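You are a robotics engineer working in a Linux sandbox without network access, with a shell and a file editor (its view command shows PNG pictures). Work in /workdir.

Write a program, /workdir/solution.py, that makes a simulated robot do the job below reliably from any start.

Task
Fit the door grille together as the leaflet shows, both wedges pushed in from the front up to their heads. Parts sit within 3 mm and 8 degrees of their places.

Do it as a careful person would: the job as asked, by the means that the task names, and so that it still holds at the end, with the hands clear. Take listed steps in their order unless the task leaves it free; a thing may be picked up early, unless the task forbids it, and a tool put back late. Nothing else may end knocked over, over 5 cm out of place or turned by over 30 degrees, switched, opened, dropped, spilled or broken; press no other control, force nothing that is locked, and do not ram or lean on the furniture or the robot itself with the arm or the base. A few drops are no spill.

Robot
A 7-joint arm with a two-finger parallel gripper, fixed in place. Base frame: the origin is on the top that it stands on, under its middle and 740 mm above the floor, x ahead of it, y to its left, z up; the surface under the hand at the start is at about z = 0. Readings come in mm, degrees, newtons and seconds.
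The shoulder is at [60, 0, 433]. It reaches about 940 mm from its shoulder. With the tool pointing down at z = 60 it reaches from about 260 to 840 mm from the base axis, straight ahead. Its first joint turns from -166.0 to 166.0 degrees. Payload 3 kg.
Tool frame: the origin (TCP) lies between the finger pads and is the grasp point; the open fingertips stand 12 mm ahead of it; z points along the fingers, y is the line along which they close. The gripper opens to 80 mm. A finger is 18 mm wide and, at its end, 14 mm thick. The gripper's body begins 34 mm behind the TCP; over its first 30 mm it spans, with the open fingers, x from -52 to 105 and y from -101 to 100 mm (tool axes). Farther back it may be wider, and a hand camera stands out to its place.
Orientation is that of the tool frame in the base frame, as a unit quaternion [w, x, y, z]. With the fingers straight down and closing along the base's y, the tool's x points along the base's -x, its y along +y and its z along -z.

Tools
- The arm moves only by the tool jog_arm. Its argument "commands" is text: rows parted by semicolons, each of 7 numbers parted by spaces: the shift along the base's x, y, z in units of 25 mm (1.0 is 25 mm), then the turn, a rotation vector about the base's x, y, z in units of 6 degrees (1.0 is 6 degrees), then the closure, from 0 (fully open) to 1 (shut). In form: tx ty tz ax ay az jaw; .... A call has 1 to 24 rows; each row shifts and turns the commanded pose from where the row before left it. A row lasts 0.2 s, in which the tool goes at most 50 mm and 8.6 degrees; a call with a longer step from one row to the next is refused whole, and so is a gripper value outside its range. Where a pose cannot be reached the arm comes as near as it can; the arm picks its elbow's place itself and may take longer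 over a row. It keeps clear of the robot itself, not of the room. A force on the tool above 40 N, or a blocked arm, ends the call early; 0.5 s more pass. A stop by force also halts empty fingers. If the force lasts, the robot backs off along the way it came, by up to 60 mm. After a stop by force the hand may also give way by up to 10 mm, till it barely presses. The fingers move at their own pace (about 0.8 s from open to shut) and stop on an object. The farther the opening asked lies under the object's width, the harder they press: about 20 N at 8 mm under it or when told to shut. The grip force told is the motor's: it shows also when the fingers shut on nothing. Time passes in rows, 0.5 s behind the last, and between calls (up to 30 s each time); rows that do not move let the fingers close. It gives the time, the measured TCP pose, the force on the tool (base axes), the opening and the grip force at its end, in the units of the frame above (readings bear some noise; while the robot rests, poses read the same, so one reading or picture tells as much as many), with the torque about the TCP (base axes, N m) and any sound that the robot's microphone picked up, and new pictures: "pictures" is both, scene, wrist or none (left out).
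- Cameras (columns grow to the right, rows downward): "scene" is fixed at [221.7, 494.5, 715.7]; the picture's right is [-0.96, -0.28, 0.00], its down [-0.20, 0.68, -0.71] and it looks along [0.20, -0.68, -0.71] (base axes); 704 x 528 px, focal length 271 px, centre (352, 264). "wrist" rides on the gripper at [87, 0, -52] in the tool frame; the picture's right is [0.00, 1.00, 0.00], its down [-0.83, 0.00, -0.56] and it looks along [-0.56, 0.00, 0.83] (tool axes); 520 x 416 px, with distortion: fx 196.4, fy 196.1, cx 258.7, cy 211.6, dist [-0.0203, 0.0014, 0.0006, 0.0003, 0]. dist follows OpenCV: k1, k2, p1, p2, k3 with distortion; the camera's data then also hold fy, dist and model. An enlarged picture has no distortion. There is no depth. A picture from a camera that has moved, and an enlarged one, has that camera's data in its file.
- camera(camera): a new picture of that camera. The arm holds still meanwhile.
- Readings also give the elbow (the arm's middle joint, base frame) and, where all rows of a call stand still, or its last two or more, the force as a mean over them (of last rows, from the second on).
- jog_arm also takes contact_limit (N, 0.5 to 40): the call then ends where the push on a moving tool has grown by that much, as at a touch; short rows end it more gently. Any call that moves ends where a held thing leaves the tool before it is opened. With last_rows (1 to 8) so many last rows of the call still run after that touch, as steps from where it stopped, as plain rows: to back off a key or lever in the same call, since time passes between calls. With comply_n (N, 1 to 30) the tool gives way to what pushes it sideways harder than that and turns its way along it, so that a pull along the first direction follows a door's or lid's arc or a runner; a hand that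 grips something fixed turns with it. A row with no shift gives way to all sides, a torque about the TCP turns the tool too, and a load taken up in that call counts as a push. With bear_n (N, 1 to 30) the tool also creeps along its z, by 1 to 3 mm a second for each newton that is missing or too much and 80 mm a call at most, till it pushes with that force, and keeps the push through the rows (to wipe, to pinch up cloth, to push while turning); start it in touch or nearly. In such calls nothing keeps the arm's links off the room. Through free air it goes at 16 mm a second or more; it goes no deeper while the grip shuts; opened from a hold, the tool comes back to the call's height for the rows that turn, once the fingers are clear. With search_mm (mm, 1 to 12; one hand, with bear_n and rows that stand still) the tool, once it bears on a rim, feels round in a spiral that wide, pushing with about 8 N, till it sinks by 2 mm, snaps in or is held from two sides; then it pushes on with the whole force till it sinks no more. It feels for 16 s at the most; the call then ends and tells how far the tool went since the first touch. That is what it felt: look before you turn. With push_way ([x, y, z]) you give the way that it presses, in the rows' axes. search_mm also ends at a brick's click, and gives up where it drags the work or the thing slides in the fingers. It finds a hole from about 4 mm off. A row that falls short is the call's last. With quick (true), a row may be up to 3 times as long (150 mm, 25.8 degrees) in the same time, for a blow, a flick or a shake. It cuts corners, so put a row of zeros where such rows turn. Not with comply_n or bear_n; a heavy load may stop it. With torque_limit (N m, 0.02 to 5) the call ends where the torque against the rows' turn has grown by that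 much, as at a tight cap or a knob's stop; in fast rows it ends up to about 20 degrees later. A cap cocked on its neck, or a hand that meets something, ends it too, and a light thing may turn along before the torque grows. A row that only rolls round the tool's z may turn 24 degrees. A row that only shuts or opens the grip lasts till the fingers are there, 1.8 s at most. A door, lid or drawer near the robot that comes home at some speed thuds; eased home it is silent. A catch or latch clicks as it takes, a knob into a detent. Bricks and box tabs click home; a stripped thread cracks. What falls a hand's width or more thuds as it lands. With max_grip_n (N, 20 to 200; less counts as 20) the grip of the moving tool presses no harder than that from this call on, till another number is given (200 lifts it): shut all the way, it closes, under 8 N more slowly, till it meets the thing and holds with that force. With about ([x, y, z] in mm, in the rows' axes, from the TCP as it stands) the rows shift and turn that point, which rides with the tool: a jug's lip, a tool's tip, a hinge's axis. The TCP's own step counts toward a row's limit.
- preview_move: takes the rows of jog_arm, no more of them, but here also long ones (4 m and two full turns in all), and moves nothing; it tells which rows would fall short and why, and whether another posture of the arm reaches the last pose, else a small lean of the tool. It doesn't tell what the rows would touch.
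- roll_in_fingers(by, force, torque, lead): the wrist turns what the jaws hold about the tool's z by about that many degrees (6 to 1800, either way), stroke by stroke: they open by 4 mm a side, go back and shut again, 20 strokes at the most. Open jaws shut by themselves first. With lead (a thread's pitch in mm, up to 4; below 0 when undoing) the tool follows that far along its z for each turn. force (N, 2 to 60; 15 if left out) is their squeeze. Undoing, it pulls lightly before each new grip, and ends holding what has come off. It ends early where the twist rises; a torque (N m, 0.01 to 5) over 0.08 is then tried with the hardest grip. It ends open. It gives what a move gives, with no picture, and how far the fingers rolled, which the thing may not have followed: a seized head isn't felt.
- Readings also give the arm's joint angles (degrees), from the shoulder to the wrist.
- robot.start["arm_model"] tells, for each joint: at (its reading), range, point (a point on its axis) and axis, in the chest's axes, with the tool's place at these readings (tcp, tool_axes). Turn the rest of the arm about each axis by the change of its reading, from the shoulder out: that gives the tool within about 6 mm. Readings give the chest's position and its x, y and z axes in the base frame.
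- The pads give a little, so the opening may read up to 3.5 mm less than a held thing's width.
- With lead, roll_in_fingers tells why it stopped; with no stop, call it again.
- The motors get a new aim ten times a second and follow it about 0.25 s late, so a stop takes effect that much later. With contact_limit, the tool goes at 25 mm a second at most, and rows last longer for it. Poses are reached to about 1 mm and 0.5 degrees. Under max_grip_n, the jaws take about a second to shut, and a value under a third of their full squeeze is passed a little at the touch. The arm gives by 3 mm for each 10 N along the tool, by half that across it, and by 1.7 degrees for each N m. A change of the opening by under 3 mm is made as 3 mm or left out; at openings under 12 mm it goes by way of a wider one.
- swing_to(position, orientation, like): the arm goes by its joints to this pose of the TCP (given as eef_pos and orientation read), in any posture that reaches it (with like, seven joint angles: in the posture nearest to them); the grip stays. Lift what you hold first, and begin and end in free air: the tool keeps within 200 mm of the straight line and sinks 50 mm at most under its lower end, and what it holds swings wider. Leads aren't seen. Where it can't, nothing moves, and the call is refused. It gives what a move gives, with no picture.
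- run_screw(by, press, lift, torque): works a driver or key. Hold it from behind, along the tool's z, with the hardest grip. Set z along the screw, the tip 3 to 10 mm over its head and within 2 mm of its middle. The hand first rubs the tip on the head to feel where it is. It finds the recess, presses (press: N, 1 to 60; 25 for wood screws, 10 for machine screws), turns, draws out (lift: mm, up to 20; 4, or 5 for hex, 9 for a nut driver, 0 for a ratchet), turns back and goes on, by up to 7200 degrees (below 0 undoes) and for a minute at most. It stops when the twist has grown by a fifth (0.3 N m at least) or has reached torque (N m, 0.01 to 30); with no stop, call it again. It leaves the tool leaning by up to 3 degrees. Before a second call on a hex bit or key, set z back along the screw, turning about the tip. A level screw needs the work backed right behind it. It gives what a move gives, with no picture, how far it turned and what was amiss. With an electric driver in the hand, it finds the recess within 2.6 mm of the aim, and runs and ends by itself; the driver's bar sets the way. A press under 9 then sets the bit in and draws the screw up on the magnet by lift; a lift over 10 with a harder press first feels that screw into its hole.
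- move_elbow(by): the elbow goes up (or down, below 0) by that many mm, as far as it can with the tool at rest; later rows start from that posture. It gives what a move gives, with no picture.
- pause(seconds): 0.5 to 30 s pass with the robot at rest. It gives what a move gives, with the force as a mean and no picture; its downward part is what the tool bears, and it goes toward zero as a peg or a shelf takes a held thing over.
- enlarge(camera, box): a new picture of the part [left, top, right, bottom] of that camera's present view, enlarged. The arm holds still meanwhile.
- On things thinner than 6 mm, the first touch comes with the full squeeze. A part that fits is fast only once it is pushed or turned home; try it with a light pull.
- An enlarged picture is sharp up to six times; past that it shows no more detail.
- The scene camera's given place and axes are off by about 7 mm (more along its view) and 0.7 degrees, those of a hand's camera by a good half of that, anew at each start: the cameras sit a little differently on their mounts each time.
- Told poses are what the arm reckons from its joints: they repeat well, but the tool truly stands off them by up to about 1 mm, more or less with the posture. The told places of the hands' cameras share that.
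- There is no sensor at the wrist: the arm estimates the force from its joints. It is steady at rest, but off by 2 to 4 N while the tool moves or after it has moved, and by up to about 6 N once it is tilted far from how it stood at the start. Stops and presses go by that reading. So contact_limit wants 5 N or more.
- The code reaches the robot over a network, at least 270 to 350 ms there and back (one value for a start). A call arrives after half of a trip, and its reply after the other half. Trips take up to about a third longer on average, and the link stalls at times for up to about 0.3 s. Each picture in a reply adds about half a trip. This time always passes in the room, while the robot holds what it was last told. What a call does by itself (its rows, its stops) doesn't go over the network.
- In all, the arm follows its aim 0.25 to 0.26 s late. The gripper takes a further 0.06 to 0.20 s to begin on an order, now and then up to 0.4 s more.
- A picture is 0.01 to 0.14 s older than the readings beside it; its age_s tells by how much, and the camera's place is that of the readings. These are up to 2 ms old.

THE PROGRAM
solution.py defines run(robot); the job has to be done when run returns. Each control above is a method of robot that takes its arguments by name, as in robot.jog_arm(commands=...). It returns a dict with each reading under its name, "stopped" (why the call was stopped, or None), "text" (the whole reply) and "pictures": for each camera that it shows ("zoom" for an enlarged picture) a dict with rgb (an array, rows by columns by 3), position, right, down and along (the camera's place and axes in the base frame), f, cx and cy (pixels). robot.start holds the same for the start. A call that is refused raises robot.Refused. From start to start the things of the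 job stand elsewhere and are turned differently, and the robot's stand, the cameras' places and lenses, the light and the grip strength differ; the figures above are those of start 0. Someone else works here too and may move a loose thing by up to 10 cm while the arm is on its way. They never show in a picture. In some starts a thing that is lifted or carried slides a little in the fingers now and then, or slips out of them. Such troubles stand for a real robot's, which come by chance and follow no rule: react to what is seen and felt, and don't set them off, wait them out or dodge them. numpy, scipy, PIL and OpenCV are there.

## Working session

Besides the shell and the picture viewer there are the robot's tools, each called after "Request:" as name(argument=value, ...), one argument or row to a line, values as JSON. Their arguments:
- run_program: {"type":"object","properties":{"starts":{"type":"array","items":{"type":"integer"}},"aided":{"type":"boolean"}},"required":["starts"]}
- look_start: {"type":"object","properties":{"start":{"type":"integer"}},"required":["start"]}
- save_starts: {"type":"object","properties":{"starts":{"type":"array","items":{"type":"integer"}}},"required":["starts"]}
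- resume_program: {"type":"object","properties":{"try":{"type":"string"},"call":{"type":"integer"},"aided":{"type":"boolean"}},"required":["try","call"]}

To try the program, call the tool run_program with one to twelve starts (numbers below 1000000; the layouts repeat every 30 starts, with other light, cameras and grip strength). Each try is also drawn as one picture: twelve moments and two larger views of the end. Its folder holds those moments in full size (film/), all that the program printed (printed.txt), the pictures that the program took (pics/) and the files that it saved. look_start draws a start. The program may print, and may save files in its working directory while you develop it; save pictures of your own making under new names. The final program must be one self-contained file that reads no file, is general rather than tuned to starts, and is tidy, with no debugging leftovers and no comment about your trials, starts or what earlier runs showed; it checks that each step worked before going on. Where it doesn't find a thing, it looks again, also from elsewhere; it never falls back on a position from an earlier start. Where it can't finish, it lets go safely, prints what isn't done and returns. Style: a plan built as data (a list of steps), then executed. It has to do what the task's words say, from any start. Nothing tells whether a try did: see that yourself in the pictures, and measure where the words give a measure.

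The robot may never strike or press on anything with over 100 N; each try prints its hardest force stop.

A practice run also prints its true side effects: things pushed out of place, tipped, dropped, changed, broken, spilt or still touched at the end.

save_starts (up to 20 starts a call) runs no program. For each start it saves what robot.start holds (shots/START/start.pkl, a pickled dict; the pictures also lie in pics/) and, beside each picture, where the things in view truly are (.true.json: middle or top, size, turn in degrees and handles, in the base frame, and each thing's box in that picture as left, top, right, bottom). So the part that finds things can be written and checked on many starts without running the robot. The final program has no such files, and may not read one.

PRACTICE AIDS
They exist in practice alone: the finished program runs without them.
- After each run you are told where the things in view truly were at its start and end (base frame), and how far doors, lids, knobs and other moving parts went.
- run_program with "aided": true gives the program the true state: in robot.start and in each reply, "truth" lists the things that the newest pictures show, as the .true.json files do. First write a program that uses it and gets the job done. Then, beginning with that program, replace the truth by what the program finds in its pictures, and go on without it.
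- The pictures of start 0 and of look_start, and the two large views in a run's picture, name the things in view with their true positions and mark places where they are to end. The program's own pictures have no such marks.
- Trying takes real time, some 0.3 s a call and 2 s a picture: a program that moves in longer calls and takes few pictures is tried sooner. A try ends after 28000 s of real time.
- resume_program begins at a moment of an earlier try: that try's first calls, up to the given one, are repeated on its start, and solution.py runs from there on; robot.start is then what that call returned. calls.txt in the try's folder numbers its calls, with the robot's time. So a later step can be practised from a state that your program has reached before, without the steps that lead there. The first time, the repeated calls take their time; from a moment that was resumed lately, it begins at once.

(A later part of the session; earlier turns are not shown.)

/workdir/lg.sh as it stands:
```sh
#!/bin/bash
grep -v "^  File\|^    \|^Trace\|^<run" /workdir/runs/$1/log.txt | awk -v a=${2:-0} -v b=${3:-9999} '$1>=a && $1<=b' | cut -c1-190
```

```bash
cd /workdir && for s in 13 14 15; do echo == $s; ./lg.sh 033_start$s | cut -c1-170 | head -90; done
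```

```text
== 13
34 71s STEP left twisted picket cpu 74
34 71s TAKE slotted rail [496 139 16] cost 7.1 tilt 0  to [529 265]
39 112s  confirm slotted rail True 0.82 [0.6 -0.3 -0.1 0 0.4 0] TRUE [1.7 0.2 0.1] tilt 0/0
44 123s  width 24.0
50 135s  sight 0.68 free 0.76 [0.2 -1.1 -0.1] hand [-0.9 0.3 0 0.4] TRUE [1.9 0.5 -0.2] tilt 0/0
51 140s   stop: row 10: the force on the tool changed by as much  [-0.9 -0.2 -2.4]
55 144s  confirm slotted rail True 0.75 [1.5 0.4 -0.1 0 0.6 -0.1] TRUE [1.2 0.4 0.1] tilt 0/0
55 144s STEP left twisted picket cpu 81
55 144s TAKE twisted picket [814 11 95] cost 0.8 tilt 1 
60 159s  confirm twisted picket True 0.57 [0.6 -0.5 0 -0.2 -0.7 0] TRUE [0.3 -0.7 0] tilt 0/0
65 170s  width 9.7
67 174s INJECT twisted picket [-331 30 353]
69 176s !! left twisted picket: it has left the fingers
69 176s STEP left twisted picket cpu 87
74 189s  find ['twiste'] twiste [-263 76 14] TRUE [0.6 -6.3 -7.4] tilt 90/96
81 210s  find ['twiste'] twiste [-263 82 5.9] TRUE [0.5 -0.2 1.1] tilt 90/89
81 210s  examine twisted picket 0.58 [-263 82 5.9] TRUE [0.5 -0.2 1.1] tilt 90/89
81 210s TAKE twisted picket [759 10 95] cost 0.8 tilt 1 
86 230s  confirm twisted picket True 0.57 [0.3 -1.4 0 -0.6 -0.3 0] TRUE [0.6 -0.8 0] tilt 0/0
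91 241s  width 9.5
97 249s  sight 0.55 free 0.55 [1.2 -0.9 0.5] hand [-0.1 -0.1 0 0.2] base [0 -0.3 0.2] TRUE [0 -0.5 -0.1] tilt 0/0
101 256s  sight 0.46 free 0.48 [2.0 -2.1 0.4] hand [0.1 -0.1 0 0.2] base [0 0.1 0.3] TRUE [-0.3 -0.3 -1.0] tilt 0/0
103 264s   stop: row 17: the force on the tool changed by as much  [-0.2 0.5 0.5]
103 264s  pressed [-1.6 -0.4 1.0 0 0.3 0.1] F [-0.2 0.5 0.5]
107 267s  look_over left twisted p [0.3 -0.2 -0.4] 0.50 TRUE [0.7 -0.4 0] tilt 0/0
107 267s STEP right twisted picket cpu 112
107 267s DRAG twisted picket [-263 82 5.9] to [-313 83 7.0] tool [-303 79 27] [0 -0.4 -0.9] cost 57
113 298s  confirm twisted picket True 0.75 [0.3 -0.2 0.2 0 -0.1 0] TRUE [0.7 -0.5 1.3] tilt 90/89
115 306s   stop: row 11: the force on the tool changed by as much  [-2.5 -1.2 1.8]
116 309s  wiped [-303 81 28] [-354 83 28] F [-4.3 -0.9 12]
124 330s  find ['twiste'] twiste [-314 83 7.0] TRUE [-1.0 -2.1 0] tilt 90/89
124 330s  examine twisted picket 0.32 [-314 83 7.0] TRUE [-1.0 -2.1 0] tilt 90/89
124 330s STEP right twisted picket cpu 137
124 330s DRAG twisted picket [-314 83 7.0] to [-344 85 7.0] tool [-314 79 28] [0 -0.4 -0.9] cost 56
129 364s  confirm twisted picket True 0.38 [-2.9 -1.7 4.1 -0.4 1.9 0.8] TRUE [-5.0 -0.8 0] tilt 90/91
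129 364s !! right twisted picket: it is no longer where it was
129 364s STEP right twisted picket cpu 160
129 364s DRAG twisted picket [-318 85 7.0] to [-348 85 7.0] tool [-318 81 29] [0 -0.4 -0.9] cost 56
132 389s  confirm twisted picket True 0.40 [1.9 -1.1 -0.6 -0.6 -1.3 -1.4] TRUE [-4.4 -0.6 0] tilt 90/90
134 396s   stop: row 11: the force on the tool changed by as much  [-0.4 -1.5 1.9]
135 398s  wiped [-316 81 28] [-348 82 28] F [-6.0 -2.3 11]
143 411s  find ['twiste'] twiste [-344 86 7.0] TRUE [-1.4 -0.9 0] tilt 90/89
143 411s  examine twisted picket 0.34 [-344 86 7.0] TRUE [-1.4 -0.9 0] tilt 90/89
143 411s STEP right twisted picket cpu 189
143 411s DRAG twisted picket [-344 86 7.0] to [-352 73 7.0] tool [-343 79 28] [0 -0.2 -1.0] cost 55
148 448s  confirm twisted picket True 0.37 [2.8 2.2 -0.7 1.7 -1.8 0.1] TRUE [-0.6 -0.5 0] tilt 90/87
150 455s   stop: row 12: the force on the tool changed by as much  [-1.0 -0.8 2.7]
151 457s  wiped [-342 81 27] [-351 69 27] F [-2.7 -2.9 12]
157 470s  find ['twiste'] twiste [-352 76 7.0] TRUE [-1.2 -1.1 0] tilt 90/89
157 470s  examine twisted picket 0.37 [-352 76 7.0] TRUE [-1.2 -1.1 0] tilt 90/89
157 470s STEP right twisted picket cpu 222
157 470s DRAG twisted picket [-352 76 7.0] to [-352 91 7.0] tool [-350 70 28] [0 -0.2 -1.0] cost 55
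161 508s  confirm twisted picket True 0.42 [-0.7 -0.4 0.8 -0.2 0.5 -0.1] TRUE [-2.0 -0.9 0] tilt 90/90
163 515s   stop: row 11: the force on the tool changed by as much  [-1.0 -0.6 2.4]
164 516s  wiped [-352 71 27] [-354 85 27] F [-5.5 4.8 12]
172 532s  find ['twiste'] twiste [-352 85 7.0] TRUE [0.1 -1.1 0] tilt 90/89
172 532s  examine twisted picket 0.33 [-352 85 7.0] TRUE [0.1 -1.1 0] tilt 90/89
172 532s STEP right twisted picket cpu 258
172 532s DRAG twisted picket [-352 85 7.0] to [-365 78 7.0] tool [-353 82 28] [-0.1 -0.4 -0.9] cost 55
176 566s  confirm twisted picket True 0.37 [1.2 -1.3 -0.3 0.8 -0.8 0.3] TRUE [0.5 1.4 0] tilt 90/88
178 573s   stop: row 12: the force on the tool changed by as much  [-0.8 -1.2 0.9]
179 575s   stop: row 4: the force on the tool changed by as much a [-0.8 -0.4 0.3]
179 575s  wiped [-351 85 28] [-365 79 28] F [-0.8 -0.4 0.3]
187 589s  find ['twiste'] twiste [-365 78 11] TRUE [0.6 -3.1 -3.9] tilt 90/86
187 589s  examine twisted picket 0.49 [-365 78 11] TRUE [0.6 -3.1 -3.9] tilt 90/86
187 589s STEP right twisted picket cpu 294
187 589s DRAG twisted picket [-365 78 11] to [-373 91 7.0] tool [-366 75 32] [-0.1 -0.4 -0.9] cost 52
192 624s  confirm twisted picket True 0.75 [1.0 -0.3 -0.1 -1.8 3.2 -11] TRUE [0.9 -0.3 1.8] tilt 90/89
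192 624s !! right twisted picket: it is no longer where it was
192 624s STEP right twisted picket cpu 327
192 624s DRAG twisted picket [-365 81 5.2] to [-352 89 7.0] tool [-366 77 27] [-0.1 -0.4 -0.9] cost 53
195 656s  confirm twisted picket True 0.76 [0.3 0 -0.1 0 0 -7.5] TRUE [0.9 -0.2 2.0] tilt 90/89
197 663s   stop: row 10: the force on the tool changed by as much  [0.5 -1.1 1.2]
198 665s  wiped [-365 83 27] [-354 91 23] F [1.6 -3.1 5.5]
205 685s  find ['twiste'] twiste [-365 72 7.0] TRUE [-5.3 -2.3 0] tilt 90/90
205 685s  examine twisted picket 0.42 [-365 72 7.0] TRUE [-5.3 -2.3 0] tilt 90/90
205 685s STEP right twisted picket cpu 362
205 685s DRAG twisted picket [-365 72 7.0] to [-365 87 7.0] tool [-366 68 28] [-0.1 -0.4 -0.9] cost 52
210 724s  confirm twisted picket True 0.63 [1.1 2.9 7.7 0.6 -0.7 2.2] TRUE [2.4 -0.3 0] tilt 90/89
210 724s !! right twisted picket: it is no longer where it was
210 724s STEP right twisted picket cpu 395
210 724s DRAG twisted picket [-357 74 7.0] to [-357 89 7.0] tool [-357 68 28] [0 -0.2 -1.0] cost 52
213 757s  confirm twisted picket True 0.60 [0.3 -0.6 -0.8 -0.5 -0.2 0.5] TRUE [1.6 -0.1 0] tilt 90/89
215 764s   stop: row 11: the force on the tool changed by as much  [-2.1 -0.4 1.5]
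216 766s  wiped [-359 69 27] [-361 83 26] F [-1.9 1.1 10]
224 782s  find ['twiste'] twiste [-351 84 7.0] TRUE [11 -1.7 0] tilt 90/90
224 782s  examine twisted picket 0.38 [-351 84 7.0] TRUE [11 -1.7 0] tilt 90/90
224 782s STEP right twisted picket cpu 434
224 782s DRAG twisted picket [-351 84 7.0] to [-358 71 7.0] tool [-351 77 28] [0 -0.2 -1.0] cost 52
228 817s  confirm twisted picket True 0.45 [-1.8 -0.1 -0.1 -0.1 1.2 0.5] TRUE [11 -1.6 0] tilt 90/92
== 14
36 107s STEP left twisted picket cpu 252
36 107s TAKE slotted rail [296 340 16] cost 6.5 tilt 0  to [233 473]
41 149s  confirm slotted rail True 0.82 [0.1 -0.4 0 0 0.2 -0.1] TRUE [-1.3 0.5 0.1] tilt 0/0
46 160s  width 24.0
48 163s INJECT slotted rail [-19 -183 76]
50 165s !! left twisted picket: it has left the fingers
50 165s STEP left twisted picket cpu 257
55 178s  find ['slotte'] slotte [-18 -220 4.0] TRUE [-1.7 0.2 0] tilt 180/0
59 203s  find ['slotte'] slotte [-18 -221 3.7] TRUE [-1.5 0 0.3] tilt 180/0
59 203s  examine slotted rail 0.72 [-18 -221 3.7] TRUE [-1.5 0 0.3] tilt 180/0
59 203s TAKE twisted picket [642 511 95] cost 0.8 tilt 0 
63 223s  confirm twisted picket True 0.59 [-0.4 0.6 0 0 -0.1 0] TRUE [-2.3 1.8 0] tilt 0/0
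68 235s  width 9.5
74 244s  sight 0.48 free 0.51 [0.3 -1.2 -0.1] hand [-0.4 -0.2 0 -0.2] base [-0.1 -0.2 0] TRUE [-2.4 0 -0.9] tilt 0/0
78 251s  sight 0.45 free 0.48 [0.5 -0.9 0] hand [-0.6 -0.2 0 -0.3] base [-0.2 0 0.1] TRUE [-2.4 0.3 -0.6] tilt 0/0
80 259s   stop: row 17: the force on the tool changed by as much  [-0.5 -1.2 0.9]
80 259s  pressed [-0.5 -2.2 0.5 -0.3 0 0.4] F [-0.5 -1.2 0.9]
84 262s  look_over left twisted p [0.4 -0.1 -0.2] 0.49 TRUE [-2.6 1.0 -0.1] tilt 0/0
84 262s STEP right twisted picket cpu 280
84 262s TAKE twisted picket [603 473 95] cost 0.8 tilt 0 
87 268s  confirm twisted picket True 0.52 [-0.1 0.1 0 -0.2 -0.1 0] TRUE [-2.3 1.5 0] tilt 0/0
92 280s  width 9.5
98 288s  sight 0.49 free 0.49 [1.2 -1.0 0.2] hand [0.2 -0.1 0 0] base [0.6 0.2 -0.2] TRUE [-2.0 0.1 -0.8] tilt 0/0
102 295s  sight 0.44 free 0.44 [1.1 -0.9 0.3] hand [0.3 -0.2 0 0.1] base [0 0 -0.2] TRUE [-1.9 0.1 -0.4] tilt 0/0
104 303s   stop: row 17: the force on the tool changed by as much  [0.6 0.4 0.3]
104 303s  pressed [-0.4 -1.0 0.9 0 0.1 0.2] F [0.6 0.4 0.3]
108 306s  look_over right twisted  [0.1 0.1 0.7] 0.45 TRUE [-1.6 0.5 0] tilt 0/0
108 306s STEP beaded picket cpu 285
108 306s TAKE beaded picket [564 434 95] cost 0.9 tilt 0 
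111 312s  confirm beaded picket True 0.57 [0.3 0.5 0 0 0 0] TRUE [-2.1 1.3 0] tilt 0/0
116 324s  width 9.5
117 326s INJECT beaded picket [-225 32 232]
119 330s !! beaded picket: it has left the fingers
119 330s STEP beaded picket cpu 288
124 343s  find ['beaded'] beaded [-202 257 24] TRUE [-147 175 93] tilt 0/77
128 359s  find ['beaded']
128 359s  examine beaded picket PHANTOM [-202 257 24] TRUE [-147 175 93] tilt 0/77
132 376s  find ['beaded']
132 376s  find ['beaded'] beaded [-110 209 23] TRUE [-47 206 94] tilt 0/79
136 417s  find ['beaded']
136 417s  examine beaded picket PHANTOM [-110 209 23] TRUE [-47 206 94] tilt 0/79
154 503s  find ['beaded']
154 503s  find ['beaded'] beaded [-105 211 18] TRUE [-45 212 99] tilt 0/100
160 548s  find ['beaded']
160 548s  examine beaded picket PHANTOM [-105 211 18] TRUE [-45 212 99] tilt 0/100
165 561s REFUSED swing_to it found no way there; nothing moved
177 615s  find ['beaded']
177 615s  find ['beaded']
179 615s  find ['beaded']
179 615s  find ['beaded'] beaded [-60 212 20] TRUE [-14 244 97] tilt 0/100
181 615s  find ['beaded']
181 615s  examine beaded picket PHANTOM [-60 212 20] TRUE [-14 244 97] tilt 0/100
202 931s  find ['beaded']
202 931s  find ['beaded']
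202 931s !! beaded picket: it is not to be found
202 931s STEP beaded picket cpu 2756
209 978s  find ['beaded']
209 978s  find ['beaded']
216 1010s  find ['beaded']
216 1010s  find ['beaded']
236 1123s  find ['beaded']
236 1123s  find ['beaded']
241 1162s REFUSED swing_to it found no way there; nothing moved
255 1282s  find ['beaded']
255 1282s  find ['beaded']
257 1282s  find ['beaded']
257 1282s  find ['beaded'] beaded [-137 262 95] TRUE [-104 225 22] tilt 0/0
259 1282s  find ['beaded'] beaded [-172 254 95] TRUE [-123 195 22] tilt 0/0
259 1282s  examine beaded picket 0.44 [-172 254 95] TRUE [-123 195 22] tilt 0/0
259 1282s TAKE beaded picket [674 233 95] cost 3.7 tilt 1 
259 1282s !! beaded picket: there is no free way
259 1282s STEP beaded picket cpu 4150
259 1282s TAKE beaded picket [674 233 95] cost 3.8 tilt 1 
259 1282s !! beaded picket: there is no free way
259 1282s !! Stopped: the beaded picket could not be fitted
259 1282s !! Not fitted: beaded picket, slotted rail, first ring, second ring, third ring, fourth ring, cap rail, left wedge, right wedge, left ball finial, right ball fi
== 15
29 58s REFUSED swing_to it found no way there; nothing moved
41 111s  examine twisted picket 0.64 [-345 34 95] TRUE [-0.2 0.8 0] tilt 0/0
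45 128s  examine brass wedge 0.73 [234 -206 9.6] TRUE [0.5 0.4 0.4] tilt 0/0
45 128s STEP left twisted picket cpu 94
45 128s TAKE slotted rail [399 126 16] cost 9.2 tilt 11  to [410 264]
51 148s  confirm slotted rail True 0.46 [-0.2 0.7 0 0 -0.5 -0.4] TRUE [-0.2 0.7 -1.0] tilt 5/1
56 159s  width 23.8
59 162s INJECT slotted rail [60 -220 54]
61 165s !! left twisted picket: it has left the fingers
61 165s STEP left twisted picket cpu 99
66 178s  find ['slotte'] slotte [62 -219 4.0] TRUE [0.5 0.3 0] tilt 0/0
70 203s  find ['slotte'] slotte [62 -219 4.0] TRUE [0.4 0.5 0] tilt 0/0
70 203s  examine slotted rail 0.59 [62 -219 4.0] TRUE [0.4 0.5 0] tilt 0/0
70 203s TAKE twisted picket [815 9.0 95] cost 0.8 tilt 0 
74 221s  confirm twisted picket True 0.55 [0.3 0.8 0 0.1 0.2 0] TRUE [0.4 1.4 0] tilt 0/0
79 232s  width 9.6
80 234s   stop: row 4: the held thing left the tool; the commande [0.2 1.2 -0.9]
80 234s !! left twisted picket: it has left the fingers
80 234s STEP left twisted picket cpu 120
85 247s  find ['twiste']
85 247s  find ['twiste']
89 277s  find ['twiste']
89 277s  find ['twiste']
103 342s  find ['twiste'] twiste [574 -135 14] TRUE [863 -172 81] tilt 0/98
104 342s REFUSED swing_to it found no way there; nothing moved
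110 395s REFUSED swing_to it found no way there; nothing moved
114 407s  find ['twiste'] twiste [547 -122 25] TRUE [837 -159 70] tilt 0/101
114 407s  examine twisted picket 0.34 [547 -122 25] TRUE [837 -159 70] tilt 0/101
114 407s TAKE twisted picket [761 9.0 95] cost 0.8 tilt 0 
119 422s  confirm twisted picket True 0.58 [1.1 -0.4 0 -0.4 0 0] TRUE [0.4 1.2 0] tilt 0/0
124 432s   stop: row 7: the held thing left the tool; the commande [0.5 1.1 1.4]
124 432s !! left twisted picket: it has left the fingers
124 432s STEP left twisted picket cpu 248
129 445s  find ['twiste'] twiste [-345 33 95] TRUE [0.5 -0.2 0.1] tilt 0/0
133 462s  find ['twiste'] twiste [-345 33 95] TRUE [0.1 -0.1 0] tilt 0/0
133 462s  examine twisted picket 0.55 [-345 33 95] TRUE [0.1 -0.1 0] tilt 0/0
133 462s TAKE twisted picket [815 10 95] cost 0.8 tilt 0 
137 474s  confirm twisted picket True 0.52 [-0.3 0.2 0 -0.5 0.2 0] TRUE [0.1 0.8 0] tilt 0/0
142 484s  width 9.6
148 492s  sight 0.46 free 0.45 [-0.8 -0.2 -0.3] hand [-0.2 -0.1 0 0] base [0.3 0 0.1] TRUE [1.0 0.2 0.1] tilt 0/0
152 500s  sight 0.43 free 0.43 [-0.4 -0.1 -0.3] hand [-0.4 0 0 -0.1] base [-0.2 0.3 0.3] TRUE [0.2 0.5 -0.1] tilt 0/0
154 507s  pressed [-0.6 -1.4 -0.2 -0.4 -0.1 -0.1] F [-0.2 2.2 7.3]
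158 511s  look_over left twisted p [0.3 -0.2 -0.4] 0.47 TRUE [0.1 1.1 -0.3] tilt 0/0
158 511s STEP right twisted picket cpu 269
162 524s REFUSED swing_to it found no way there; nothing moved
166 542s  find ['twiste'] twiste [521 -135 15] TRUE [570 -136 84] tilt 0/84
166 542s  examine twisted picket 0.33 [521 -135 15] TRUE [570 -136 84] tilt 0/84
166 542s !! right twisted picket: there is no way to take it
166 542s STEP right twisted picket cpu 277
168 542s  find ['twiste'] twiste [487 -131 7.0] TRUE [536 -132 92] tilt 0/91
168 542s  examine twisted picket 0.33 [487 -131 7.0] TRUE [536 -132 92] tilt 0/91
168 542s !! right twisted picket: there is no way to take it
168 542s STEP right twisted picket cpu 349
170 542s  find ['twiste'] twiste [521 -134 13] TRUE [570 -135 86] tilt 0/70
170 542s  examine twisted picket 0.39 [521 -134 13] TRUE [570 -135 86] tilt 0/70
170 542s !! right twisted picket: there is no way to take it
170 542s STEP right twisted picket cpu 403
172 542s  find ['twiste'] twiste [503 -141 26] TRUE [552 -142 73] tilt 0/104
172 542s  examine twisted picket 0.36 [503 -141 26] TRUE [552 -142 73] tilt 0/104
172 542s !! right twisted picket: there is no way to take it
172 542s STEP right twisted picket cpu 468
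174 542s  find ['twiste'] twiste [533 -131 7.0] TRUE [583 -132 92] tilt 0/87
174 542s  examine twisted picket 0.37 [533 -131 7.0] TRUE [583 -132 92] tilt 0/87
174 542s !! right twisted picket: there is no way to take it
174 542s STEP right twisted picket cpu 525
176 542s  find ['twiste'] twiste [508 -141 26] TRUE [557 -142 73] tilt 0/105
176 542s  examine twisted picket 0.36 [508 -141 26] TRUE [557 -142 73] tilt 0/105
176 542s !! right twisted picket: there is no way to take it
176 542s STEP right twisted picket cpu 599
178 542s  find ['twiste'] twiste [507 -141 26] TRUE [557 -142 73] tilt 0/111
178 542s  examine twisted picket 0.35 [507 -141 26] TRUE [557 -142 73] tilt 0/111
178 542s !! right twisted picket: there is no way to take it
178 542s STEP right twisted picket cpu 658
180 542s  find ['twiste'] twiste [502 -141 26] TRUE [552 -142 73] tilt 0/110
180 542s  examine twisted picket 0.35 [502 -141 26] TRUE [552 -142 73] tilt 0/110
180 542s !! right twisted picket: there is no way to take it
180 542s !! Stopped: the right twisted picket could not be fitted
180 542s !! Not fitted: right twisted picket, beaded picket, slotted rail, first ring, second ring, third ring, fourth ring, cap rail, left wedge, right wedge, left ball 
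```

```bash
cd /workdir && cat src/f_find.py && cat d35.py d48.py && ls runs/033_start15 | head -30 && ls runs/033_start15/pics | sed -n 60,100p
```

```text
# ---------------------------------------------------------------------------
# Finding things anywhere in a picture
# ---------------------------------------------------------------------------

class Rest:
    """A way in which a shape may stand or lie, at some height over the table.

    period is the turn about the vertical after which it looks the same, lean how far it may be tilted."""

    def __init__(self, shape, period, rotation=np.eye(4), height=0.0, lean=0.1):
        corners = apply(rotation, shape.corners)
        self.shape, self.period, self.height, self.lean = shape, period, height, lean
        self.pose = shift(*-(corners.min(0) + corners.max(0))[:2] / 2, height - corners[:, 2].min()) @ rotation
        self.span = np.linalg.norm(apply(self.pose, shape.corners)[:, :2], axis=1).max()
        self.step = float(np.clip(self.span / 25, 2.5, 8))
        self.release = self.pose            # where the fingers let go of it

    def tipped(self, axis, degrees, height=0.0):
        """The same rest, reached by letting go of the shape while it leans, some height over the table."""
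        rest, leaning = copy(self), turn(axis, degrees) @ self.pose
        foot = self.shape.corners[apply(leaning, self.shape.corners)[:, 2].argmin()]
        rest.release = shift(*apply(self.pose, foot)[:2], height) @ shift(*-apply(leaning, foot)) @ leaning
        return rest

    def thing(self, name, place):
        """The shape resting at a place on the table, free to slide and turn there."""
        slack = (5, 5, 0.02 + (self.lean > 1), self.lean, self.lean, 10 if self.period else 0)
        return Thing(name, self.shape, place @ self.pose, slack, inv(self.pose))

    @cached_property
    def marks(self):
        """Points of the shape that show from above, their paints, and points just beside it."""
        skin = self.shape.skin
        upward = skin[:, 1] @ self.pose[2, :3]
        shows = (upward > -0.2) & ~self.shape.contains(skin.sum(1))
        weight = np.cumsum(shows * (upward + 0.5))
        chosen = np.searchsorted(weight, np.linspace(0.005, 0.995, 80) * weight[-1])
        corners = apply(self.pose, self.shape.corners)
        hull = corners[ConvexHull(corners[:, :2]).vertices]
        way = np.r_[0, np.cumsum(np.linalg.norm((np.roll(hull, -1, 0) - hull)[:, :2], axis=1))]
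        at = np.linspace(0, way[-1], 36, endpoint=False)
        rim = np.transpose([np.interp(at, way[:-1], column, period=way[-1]) for column in hull.T])
        outward = unit(np.cross(np.roll(rim, -1, 0) - np.roll(rim, 1, 0), Z))
        return apply(self.pose, skin[chosen, 0]), self.shape.paint[chosen], rim + (1.5 + 1.2 * self.step) * outward


def grid(centre, radius, step):
    """Points on a level disc."""
    offsets = np.mgrid[-radius:radius + 1:step, -radius:radius + 1:step, 0:1].reshape(3, -1).T
    return centre + offsets[np.linalg.norm(offsets, axis=1) <= radius]


def commonest_colours(view, points):
    """Up to three colours that cover the most of these points."""
    pixels = view.project(points)[0]
    u, v = pixels[view.shows(pixels)].round().astype(int).T
    colours, found = view.colours[v, u], []
    while len(found) < 3 and len(colours) > 20:
        distance = (((colours[:, None] - colours[::4]) / (0.15, 0.015, 0.02)) ** 2).sum(2)
        alike = distance[:, (distance < 1).sum(0).argmax()] < 5
        found.append(np.median(colours[alike], 0))
        colours = colours[~alike]
    return found


def proposals(views, things, rest, places, heading):
    """Scores and places where a resting shape's paints suit what the things leave uncovered."""
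    points, paints, beside = rest.marks
    main = np.bincount(paints).argmax()
    covers = [view.cover(things, main) for view in views]

    def sample(view, cover, where, pictures, *which):
        at = view.index(where)
        shows = cover[at] < where[..., 2]
        return pictures[(*which, *at)] * shows, shows

    probes = points[paints == main]
    probes = probes[np.argsort(np.linalg.norm(probes[:, :2], axis=1))[:2]]
    probes = np.concatenate([apply(turn(Z, yaw), probes) for yaw in range(0, 360, 90)])
    suits, seen = found = np.zeros((2, len(views), len(places)))
    for k, (view, cover) in enumerate(zip(views, covers)):
        near = view.shows(view.project(places + Z * probes[0, 2])[0], -40)
        found[:, k, near] = np.max(sample(view, cover, places[near, None] + probes, view.paints, main), 2)
    keep = suits.sum(0) > 0.35 * seen.sum(0)
    places, seen = places[keep], seen[:, keep] > 0
    turns = math.ceil(math.radians(rest.period) * rest.span / (2 * rest.step)) or 1
    yaws = heading + np.linspace(0, rest.period, turns, endpoint=False)
    sums = np.zeros((4, len(places), turns))
    for view, cover, near in zip(views, covers, seen):
        ground = 0.25 * view.paints[[TABLE, WOOD]].max(0).astype(np.float32) - 0.5 * view.paints[main]
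        for k, yaw in enumerate(yaws):
            on, off = (places[near, None] + apply(turn(Z, yaw), p) for p in (points, beside))
            sums[:, near, k] += [values.mean(1, float) for values in (*sample(view, cover, on, view.paints, paints),
                                                                      *sample(view, cover, off, ground))]
    scores = sums[0] / (sums[1] + 0.15) + sums[2] / (sums[3] + 0.15)
    best = scores.max(1)
    while best.max(initial=0) > 0.25:
        i = best.argmax()
        yield scores[i].max(), shift(*places[i]) @ turn(Z, yaws[scores[i].argmax()])
        distance = np.linalg.norm(places - places[i], axis=1)
        best -= (distance < 6 + 1.5 * rest.step) + 0.03 * (distance < 50)


def support(view, thing, others):
    """How well a picture bears out a thing's edges and its paints (0 to 1), and how much of it shows."""
    every = 1 + len(thing.shape.skin) // 500
    skin, paints = thing.shape.skin[::every], thing.shape.paint[::every]
    points = apply(thing.pose, skin[:, 0])
    pixels = view.project(points)[0]
    if not view.shows(pixels).any():
        return 0.0, 0.0, 0.0
    facing = (unit(view.pose[:3, 3] - points) * (skin[:, 1] @ thing.pose[:3, :3].T)).sum(1).clip(0)
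    facing *= ~view.hidden(points, [thing])
    seen = facing * view.shows(pixels) * ~view.hidden(points, others)
    edges, directions, rim = view.contour(thing, others, 3.0)
    if rim.sum() < 6 or not seen.any():
        return 0.0, 0.0, 0.0
    edges = apply(thing.pose, edges[rim])
    edge_pixels, normals = view.across(edges, directions[rim] @ thing.pose[:3, :3].T)
    reach = np.maximum(1.3 * view.f[0] / view.project(edges)[1], 1.8)
    offset, strength = view.nearest_edges(edge_pixels, normals, reach)
    borne = strength * np.maximum(1 - (offset / reach) ** 2, 0)
    facing_each_way = (normals @ circle(2, 0, n=24)[:12, :2].T) ** 4
    weakest = ((borne @ facing_each_way + 2 * borne.mean()) / (facing_each_way.sum(0) + 2)).min()
    return ((borne.mean() + weakest) / 2,
            view.paints[(paints, *view.index(points))] @ seen / seen.sum(), seen.sum() / facing.sum())


def verdict(thing, views, others):
    """How well several pictures bear a thing out (0 to 1); None if too little of it shows."""
    edges, paints, seen = np.transpose([support(view, thing, others) for view in views])
    return np.average(edges * paints, weights=seen ** 2) if seen.sum() > 0.35 else None


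def hops_on_table(thing):
    """Other starts for the fit of a resting thing. The holes of a rail also match when it is half a pitch off."""
    size = np.ptp(thing.shape.bounds, axis=0)
    holes_show = size[0] > 200 and abs(thing.pose[2, 2]) > 0.5
    return [*(shift(*way) for way in both_ways(3 * X, 3 * Y, *[PITCH / 2 * X] * int(holes_show))),
            *(turn(Z, yaw) for yaw in both_ways(math.degrees(10 / size.max())) if thing.slack[5])]


def settle(thing, views, others, reach, hops=()):
    """Fits a thing, also from starts some hops aside (in the axes of its pivot); returns the best verdict."""
    def attempt(pose, reaches):
        trial = replace(thing, pose=pose)
        fit([trial], views, others, reaches=reaches)
        return verdict(trial, views, others) or 0.0, trial.pose

    score, thing.pose = attempt(thing.pose, np.geomspace(reach, 1, 5))
    for _ in range(3):
        trials = [attempt(thing.pose @ thing.pivot @ hop @ inv(thing.pivot), (2, 1.4, 1)) for hop in hops]
        better, pose = max(trials, key=lambda trial: trial[0], default=(0, None))
        if better < 1.04 * score + 0.01:
            break
        score, thing.pose = better, pose
    return score


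def loosen(thing, views, others, score):
    """Lets a resting thing lean where several pictures show that it does; returns the verdict on it."""
    level = inv(thing.pose) @ shift(*thing.middle) @ turn(Z, yaw_of(thing.pose @ thing.pivot))
    tilts = np.degrees(5 / np.ptp(apply(inv(level), thing.shape.corners), axis=0)[1::-1]) * 2
    trial = replace(thing, slack=(5, 5, 5, *tilts, 10), pivot=level)
    hops = [*(turn(axis) for axis in both_ways(X * tilts[0], Y * tilts[1])), shift(z=4), *hops_on_table(thing)]
    leaning = settle(trial, views, others, 3, hops)
    if leaning < 1.15 * score + 0.02 or trial.corners[:, 2].min() < -2:
        return score
    thing.pose, thing.slack = trial.pose, (5, 5, 0.1, 0.2, 0.2, 10)
    thing.pivot = inv(trial.pose) @ shift(*trial.middle) @ turn(Z, yaw_of(trial.pose @ level))
    return leaning


def tell_apart(thing, views, others, score, lookalikes):
    """Tries a thing in the other poses in which it looks much the same; returns the best verdict."""
    trials = [replace(thing, pose=thing.pose @ alike, pivot=inv(alike) @ thing.pivot) for alike in lookalikes]
    for trial in trials:
        if trial.corners[:, 2].min() > -2 and (better := settle(trial, views, others, 1.5)) > score:
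            score, thing.pose, thing.pivot = better, trial.pose, trial.pivot
    return score


def overlaps(thing, other, share=0.2):
    """Whether more than a share of a thing lies inside another."""
    if np.linalg.norm(thing.middle - other.middle) > sum(np.linalg.norm(np.ptp(t.shape.bounds, axis=0)) / 2
                                                        for t in (thing, other)):
        return False
    skin = thing.shape.skin[::1 + len(thing.shape.skin) // 400]
    points = apply(inv(other.pose) @ thing.pose, skin[:, 0] - 1.2 * skin[:, 1])
    return other.shape.contains(points).mean() > share
from dev import *
from types import SimpleNamespace as NS
def bench_of(d,state='state_end.pkl'):
    W=pickle.load(open(f'{d}/{state}','rb')); m=Mount((1,)*6,W['mount'],W['colour']); cam=untwist(np.median(W['cam'],0))
    vs=[]
    for f in sorted(glob.glob(d+'/pics/*.png'),key=lambda f:int(os.path.basename(f).split('_')[0])):
        if '/000_' in f: continue
        vs.append(f)
    def view(f,w=80):
        v=View(load(f),m); v.name=os.path.basename(f); v.hand=[Thing('h',hand_shape(w),v.told@inv(cam))]; return v
    J=Job(NS(start=W['start'])); b,a=J.bench,J.arm
    SHAPES={k.name:k.shape for k in (*KINDS.values(),GRILLE_FRAME,LEAFLET_STAND,*HOLDERS)}; SHAPES['stand']=STAND
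    b.things=[Thing(n,SHAPES[n],p,s,v) for n,p,s,v in W['things']]; b.loose=[b.things[i] for i in W['loose']]
    J.fitted={PLAN[k]:b.things[i] for k,i in W['fitted'].items()}; b.base,b.planes,b.bare,b.votes=W['base'],W['planes'],W['bare'],W.get('votes'); J.truth=W.get('truth')
    a.mount=m; a.lens.mount=m; a.camera_readings,a.aim,a.pose,a.joints,a.opening,a.width,J.barred=(W[k] for k in 'cam aim pose joints opening width barred'.split())
    return J,vs,view
if __name__=='__main__':
  ims=[]
  for s in (5,8):
    J,fs,view=bench_of(f'runs/025_start{s}'); b=J.bench; vs=[view(f) for f in fs[-4:]]
    T={5:(21,-646,133),8:(506,-7,-125)}[s]; rest=LEAFLET_STAND.rests[0]; t=rest.thing('l',shift(*T[:2])@turn(Z,T[2]))
    print(s,'true',settle(t,vs,b.things,10),[np.round(support(v,t,b.things),2) for v in vs],t.middle,yaw_of(t.pose))
    for k in (1,4):
        print([(round(float(p),2),pl[:2,3].round()) for p,pl in proposals(vs[:k],b.things,rest,b.places(b.base[:3,3],450,8),yaw_of(b.base),5)])
        print([(round(float(sc),2),th.middle.round(),round(yaw_of(th.pose))) for sc,th in b.sightings(LEAFLET_STAND,[rest],vs[:k],b.base[:3,3],450,1)])
    v=vs[1]; ims+=[overlay(v,[t],gain=1),cv2.cvtColor((v.paints[PAPER]*255).astype('u1'),8)]
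    pts=apply(t.pose,LEAFLET.skin[::20,0]); print(np.percentile((v.colours-v.mount.table_colour)[v.index(pts)],[25,50,75],axis=0))
  tile(ims,2)
from d35 import *
def views_at(d,lo,hi,state):
    J,fs,view=bench_of(d,state); VW=pickle.load(open(d+'/views.pkl','rb')); out=[]
    for k,(n,pose,w,j) in enumerate(VW):
        if lo<=n<=hi: v=view(fs[k],w); v.scenery=list(J.bench.things); v.n=n; out.append(v)
    return J,out
def state_before(d,n): return max(os.path.basename(f) for f in glob.glob(d+'/state[0-9][0-9][0-9].pkl') if int(f[-7:-4])<n)
def pm(v,k): return cv2.cvtColor((v.paints[k]*255).astype('u1'),8)
if __name__=='__main__':
  ims=[]
  for d,lo,hi,name in (('runs/028_start1',348,351,'bud finial'),('runs/028_start4',129,131,'beaded picket')):
    J,vs=views_at(d,lo,hi,state_before(d,lo)); b=J.bench; p=[t for t in b.loose if t.name==name][0]; o=b.without(p)
    print(settle(p,vs,o,4,hops_on_table(p)),[np.round(support(v,p,o),2) for v in vs])
    for v in vs:
        pts=apply(p.pose,p.shape.skin[:,0]); vis=~v.hidden(pts,b.things)&v.shows(v.project(pts)[0]); c=v.colours-v.mount.table_colour
        print(np.percentile(c[v.index(pts[vis])],[10,50,90],axis=0))
        ims+=[overlay(v,[p],1.1,others=o),pm(v,GREY),pm(v,TABLE)]
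  tile(ims,3)
calls.txt
film
film.png
log.txt
o041_000.jpg
o041_001.jpg
o045_002.jpg
o045_003.jpg
o051_004.jpg
o051_005.jpg
o070_006.jpg
o070_007.jpg
o074_008.jpg
o074_009.jpg
o114_010.jpg
o114_011.jpg
o119_012.jpg
o119_013.jpg
o133_014.jpg
o133_015.jpg
o137_016.jpg
o137_017.jpg
o148_018.jpg
o148_019.jpg
o152_020.jpg
o152_021.jpg
o158_022.jpg
o158_023.jpg
o166_024.jpg
o166_025.jpg
068_zoom.png
083_zoom.json
083_zoom.png
086_zoom.json
086_zoom.png
089_zoom.json
089_zoom.png
091_zoom.json
091_zoom.png
095_zoom.json
095_zoom.png
096_zoom.json
096_zoom.png
107_zoom.json
107_zoom.png
109_zoom.json
109_zoom.png
112_zoom.json
112_zoom.png
114_zoom.json
114_zoom.png
117_zoom.json
117_zoom.png
119_zoom.json
119_zoom.png
121_zoom.json
121_zoom.png
124_zoom.json
124_zoom.png
126_zoom.json
126_zoom.png
128_zoom.json
128_zoom.png
130_zoom.json
130_zoom.png
138_zoom.json
138_zoom.png
143_zoom.json
143_zoom.png
148_zoom.json
148_zoom.png
```

```bash
cd /workdir && cat src/c_vision.py
```

```text
# ---------------------------------------------------------------------------
# Pictures and the fitting of shapes to them
# ---------------------------------------------------------------------------

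PIXEL_ORIGIN = 0.5
EDGE_CONTRAST = 0.06
TABLE_LIKE = ((0.5, 0.09, 0.09), (0.4, 0.04, 0.05), (0.4, 0.025, 0.035))    # ever closer bounds on its colour
HUES = np.array([0, 1, 2, 2, 3, 4, 2])      # paints of one hue differ in brightness alone
COLOURS = np.array([                        # mean and spread of each paint's colour, relative to the table's
    [(-0.05, 0.00, 0.005), (0.22, 0.022, 0.030)],
    [(-0.29, 0.115, -0.045), (0.22, 0.040, 0.060)],
    [(-0.53, -0.035, 0.135), (0.20, 0.030, 0.040)],
    [(-0.28, -0.030, 0.100), (0.28, 0.030, 0.038)],
    [(-0.38, 0.29, 0.00), (0.25, 0.080, 0.100)],
    [(-0.15, 0.14, -0.27), (0.35, 0.050, 0.105)],
    [(0.12, -0.04, 0.10), (0.17, 0.030, 0.035)]], np.float32)


def paint_odds(colours):
    colours = colours.clip((-0.7, -0.06, -0.32), (1, 0.3, 0.15)).astype(np.float32)
    likeness = np.array([np.exp(-0.5 * (((colours - mean) / spread) ** 2).sum(2)) for mean, spread in COLOURS])
    rivals = np.tensordot(HUES[:, None] != HUES, likeness, 1)
    return (likeness / (likeness + rivals + 0.03)).astype(np.float16)


@dataclass(eq=False)
class Thing:
    """A shape at a pose. slack is how far the pose may be off, along and about the axes of pivot."""
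    name: str
    shape: Shape
    pose: np.ndarray
    slack: tuple = (0, 0, 0, 0, 0, 0)
    pivot: np.ndarray = field(default_factory=lambda: np.eye(4))

    @property
    def middle(self):
        return apply(self.pose, self.shape.middle)

    @property
    def corners(self):
        return apply(self.pose, self.shape.corners)

    @property
    def cloud(self):
        return apply(self.pose, self.shape.cloud)


@dataclass(eq=False)
class Mount:
    """How a camera truly sits, in the axes of its told place, and in what colour it shows the table."""
    slack: tuple
    pose: np.ndarray = field(default_factory=lambda: np.eye(4))
    table_colour: np.ndarray = None
    pivot: np.ndarray = field(default_factory=lambda: np.eye(4))


class View:
    """A picture, freed from distortion, with its camera. hand lists what of the robot is in view."""

    def __init__(self, picture, mount, hand=()):
        rgb = np.ascontiguousarray(picture["rgb"])
        self.f = np.array([picture["f"], picture.get("fy", picture["f"])], float)
        self.c = np.array([picture["cx"], picture["cy"]], float) - PIXEL_ORIGIN
        if picture.get("dist") is not None:
            K = np.array([[self.f[0], 0, self.c[0]], [0, self.f[1], self.c[1]], [0, 0, 1]])
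            rgb = cv2.undistort(rgb, K, np.array(picture["dist"], float))
        self.rgb, self.mount, self.hand = rgb, mount, list(hand)
        self.scenery = None                 # in a picture from close by: the things that are known to cover the table
        self.size = np.array(rgb.shape[1::-1])
        self.told = shift(*picture["position"])
        self.told[:3, :3] = Rotation.from_matrix(
            np.array([picture["right"], picture["down"], picture["along"]], float).T).as_matrix()
        self.tone = np.log(cv2.GaussianBlur(rgb.astype(np.float32), (0, 0), 0.8) + 25)

    @property
    def pose(self):
        return self.told @ self.mount.pose

    @property
    def colours(self):
        """Brightness, redness and blueness of each pixel."""
        red, green, blue = np.log(cv2.GaussianBlur(self.rgb.astype(np.float32), (0, 0), 0.8) + 10).transpose(2, 0, 1)
        return np.dstack([(red + green + blue) / 3, red - green, blue - green])

    def lights(self, colours):
        """What the bare table tells of the light: its brightness and, from close by, the tint of the hand's shadow."""
        colours = colours[4::8, 4::8]
        table = (np.abs(colours) < TABLE_LIKE[-1]).all(2)
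        yield np.median(colours[table, 0]) * X if table.mean() > 0.1 else 0
        if self.scenery:
            tint, free = 0, self.unexplained(self.scenery)[4::8, 4::8]
            for reach in TABLE_LIKE:
                table = free * (np.abs(colours - tint) < reach).all(2)
                tint = (cv2.GaussianBlur(table[..., None] * colours, (0, 0), 8)
                        / (cv2.GaussianBlur(table, (0, 0), 8)[..., None] + 0.03))
            yield cv2.resize(tint, tuple(self.size))

    @cached_property
    def paints(self):
        """For each paint a picture that tells, from 0 to 1, how well each pixel suits it."""
        colours = self.colours - self.mount.table_colour
        return np.max([paint_odds(colours - light) for light in self.lights(colours)], 0)

    def index(self, points):
        """Row and column of the pixel that shows each point; those out of sight get the picture's border."""
        camera = np.c_[np.diag([*self.f, 0])[:, :2], [*self.c + 0.5, 1]] @ inv(self.pose)[:3]
        u, v, depth = np.tensordot(camera[:, :3].astype(np.float32), points.astype(np.float32), (1, -1)) + (
            camera[:, 3].astype(np.float32).reshape(3, *[1] * (points.ndim - 1)))
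        depth = depth.clip(1e-3)
        return (v / depth).clip(0, self.size[1] - 1).astype(int), (u / depth).clip(0, self.size[0] - 1).astype(int)

    def cover(self, things, paint=None):
        """For each pixel, how high a point must lie to show over these things.

        The hand and the picture's border cover everything, and so do pieces that look like a paint."""
        layers = []
        for thing in [*things, *self.hand]:
            for piece in thing.shape.pieces:
                corners = apply(thing.pose, piece.corners)
                pixels, depth = self.project(corners)
                opaque = thing in self.hand or (paint is not None and HUES[piece.paint] == HUES[paint])
                if depth.min() > 5:
                    layers.append((1e4 if opaque else corners[:, 2].max(), pixels.round().astype(np.int32)))
        heights = np.pad(np.full(self.size[::-1] - 4, -1e4, np.float32), 2, constant_values=1e4)
        for height, pixels in sorted(layers, key=lambda layer: layer[0]):
            cv2.fillConvexPoly(heights, cv2.convexHull(pixels), height - 0.5)
        return heights

    def unexplained(self, things):
        """A mask of the pixels that show none of these things."""
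        return (self.cover(things) < -1).astype(np.float32)

    def project(self, points):
        local = apply(inv(self.pose), points)
        depth = np.maximum(local[..., 2:], 1e-3)
        return local[..., :2] / depth * self.f + self.c, depth[..., 0]

    def shows(self, pixels, margin=3):
        return ((pixels >= margin) & (pixels <= self.size - 1 - margin)).all(-1)

    def box_around(self, points):
        """The part of the picture to enlarge for these points, or None where they fill most of it."""
        pixels = self.project(points)[0].clip(0, self.size)
        share = max(((np.ptp(pixels, axis=0) + 16) / self.size).max(), 1 / 6)
        if share > 0.8:
            return None
        corner = ((pixels.min(0) + pixels.max(0) - share * self.size) / 2).clip(0, (1 - share) * self.size)
        return [round(v) for v in (*corner, *(corner + share * self.size))]

    def on_plane(self, pixels, z):
        rays = np.concatenate([(pixels - self.c) / self.f, np.ones_like(pixels[..., :1])], -1) @ self.pose[:3, :3].T
        return self.pose[:3, 3] + rays * ((z - self.pose[2, 3]) / np.minimum(rays[..., 2:], -1e-3))

    def hidden(self, points, things):
        """Which points have a piece of one of these things between them and the camera."""
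        out = np.zeros(len(points), bool)
        for thing in [*things, *self.hand]:
            back = inv(thing.pose)
            eye, ends = apply(back, self.pose[:3, 3]), apply(back, points)
            to_pieces, radii = thing.shape.spheres[:, :3] - eye, thing.shape.spheres[:, 3]
            grazed = (to_pieces ** 2).sum(1) - (unit(ends - eye) @ to_pieces.T) ** 2 < radii ** 2
            for k in np.flatnonzero(grazed.any(0)):
                near, planes = np.flatnonzero(grazed[:, k] & ~out), thing.shape.pieces[k].planes
                start = planes[:, :3] @ eye + planes[:, 3] + 0.3
                slope = (ends[near] - eye) @ planes[:, :3].T
                cut = -start / np.where(np.abs(slope) < 1e-9, 1e-9, slope)
                enter = np.where(slope < 0, cut, 0).max(1, initial=0)
                out[near] = enter < np.where(slope >= 0, cut, 1).min(1, initial=1)
        return out

    def contour(self, thing, others=(), spacing=5.0):
        """Evenly spread points on the edges of a thing that should show, with their directions.

        Both are in the thing's own frame; the third result tells which lie on its outline or round a hole."""
        a, b, n1, n2 = thing.shape.edges.transpose(1, 0, 2)
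        to_eye = apply(inv(thing.pose), self.pose[:3, 3]) - a
        s1, s2 = (n1 * to_eye).sum(1), (n2 * to_eye).sum(1)
        bend = (n1 * n2).sum(1)
        rim = ((s1 > 0) != (s2 > 0)) | ((s1 > 0) & (bend > 1.0005))
        live = np.flatnonzero(rim | ((s1 > 0) & (bend < 0.87)))
        sight = unit(to_eye[live])
        length = np.linalg.norm(np.cross(b[live] - a[live], sight), axis=1)
        length *= self.f[0] / np.linalg.norm(to_eye[live] - (b[live] - a[live]) / 2, axis=1)
        ends = np.cumsum(length)
        along = np.arange(spacing / 2, length.sum(), spacing)
        k = np.minimum(np.searchsorted(ends, along), len(live) - 1)
        part, k = 1 - (ends[k] - along) / length[k], live[k]
        points = a[k] + (b[k] - a[k]) * part[:, None]
        world = apply(thing.pose, points)
        keep = np.flatnonzero(self.shows(self.project(world)[0]))
        keep = keep[~self.hidden(world[keep], [thing, *others])]
        return points[keep], unit(b[k] - a[k])[keep], rim[k][keep]

    def across(self, points, directions):
        """Pixels of points on edges, and the picture's unit vectors across those edges."""
        pixels = self.project(points)[0]
        along = unit(self.project(points + 0.1 * directions)[0] - pixels)
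        return pixels, along[:, ::-1] * (1, -1)

    def nearest_edges(self, pixels, normals, reach):
        """Looks along each normal for the best edge: its offset in pixels and its strength (0 to 1)."""
        n = int(np.clip(np.ceil(np.max(reach)), 2, 40))
        steps = np.arange(-n - 2, n + 3)
        line = pixels[:, None] + normals[:, None] * steps[:, None]
        beside = (normals[:, ::-1] * (1.5, -1.5))[:, None]
        profile = sum(cv2.remap(self.tone, (line + k * beside).astype(np.float32), None, cv2.INTER_LINEAR,
                                borderMode=cv2.BORDER_REPLICATE) for k in (-1, 0, 1)) / 3
        slope = np.linalg.norm(profile[:, 2:] - profile[:, :-2], axis=2)
        left, mid, right = slope[:, :-2], slope[:, 1:-1], slope[:, 2:]
        offset = steps[2:-2] + 0.5 * (right - left) / np.maximum(2 * mid - left - right, 1e-6)
        strength = ((mid > left) & (mid >= right)) * mid ** 2 / (mid ** 2 + EDGE_CONTRAST ** 2)
        best = np.argmax(strength * np.exp(-2 * (offset / np.reshape(reach, (-1, 1))) ** 2), 1)
        rows = np.arange(len(best))
        return offset[rows, best].clip(-n, n), strength[rows, best]


def match(view, thing, others, reach_mm, spacing=5.0):
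    """Pairs a thing's edges with a picture's: points, gradients, offsets (pixels) and weights."""
    points, directions, _ = view.contour(thing, others, spacing)
    if not len(points):
        return None
    points = apply(thing.pose, points)
    pixels, normals = view.across(points, directions @ thing.pose[:3, :3].T)
    local = apply(inv(view.pose), points)
    scale = view.f[0] / local[:, 2]
    reach = np.maximum(reach_mm * scale, 1.5)
    offset, strength = view.nearest_edges(pixels, normals, reach)
    gradient = np.c_[normals, -(normals * local[:, :2]).sum(1) / local[:, 2]] * scale[:, None]
    weight = strength * np.maximum(1 - (offset / reach) ** 2, 0) ** 2
    return points, gradient @ view.pose[:3, :3].T, offset, weight


def jacobian(pose, points, gradient):
    """How the offsets change as a frame shifts along and turns about its own axes."""
    R = pose[:3, :3]
    return np.c_[gradient @ R, np.cross(points - pose[:3, 3], gradient) @ R * math.pi / 180]


def fit(things, views, others=(), mounts=(), reaches=(3, 2, 1.5, 1, 0.7, 0.5, 0.5), spacing=5.0):
    """Moves things, and the mounts given, within their slack until their edges lie on the pictures'."""
    free = [*things, *mounts]
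    column = {id(item): 6 * i for i, item in enumerate(free)}
    origins = [item.pose @ item.pivot for item in free]
    stiffness = 1 / np.maximum(np.concatenate([item.slack for item in free]), 1e-4) ** 2
    for reach in reaches:
        H = np.diag(stiffness)
        g = -stiffness * np.concatenate([twist(inv(o) @ item.pose @ item.pivot) for o, item in zip(origins, free)])
        for view in views:
            for thing in things:
                found = match(view, thing, [t for t in (*things, *others) if t is not thing], reach, spacing)
                if found is None:
                    continue
                points, gradient, offset, weight = found
                J = np.zeros((len(points), len(g)))
                J[:, column[id(thing)]:][:, :6] = jacobian(thing.pose @ thing.pivot, points, gradient)
                if view.mount in mounts:
                    J[:, column[id(view.mount)]:][:, :6] = -jacobian(view.pose @ view.mount.pivot, points, gradient)
                H += J.T @ (J * weight[:, None])
                g += J.T @ (offset * weight)
        for item, step in zip(free, np.linalg.solve(H, g).reshape(-1, 6)):
            item.pose = item.pose @ item.pivot @ untwist(step) @ inv(item.pivot)
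```

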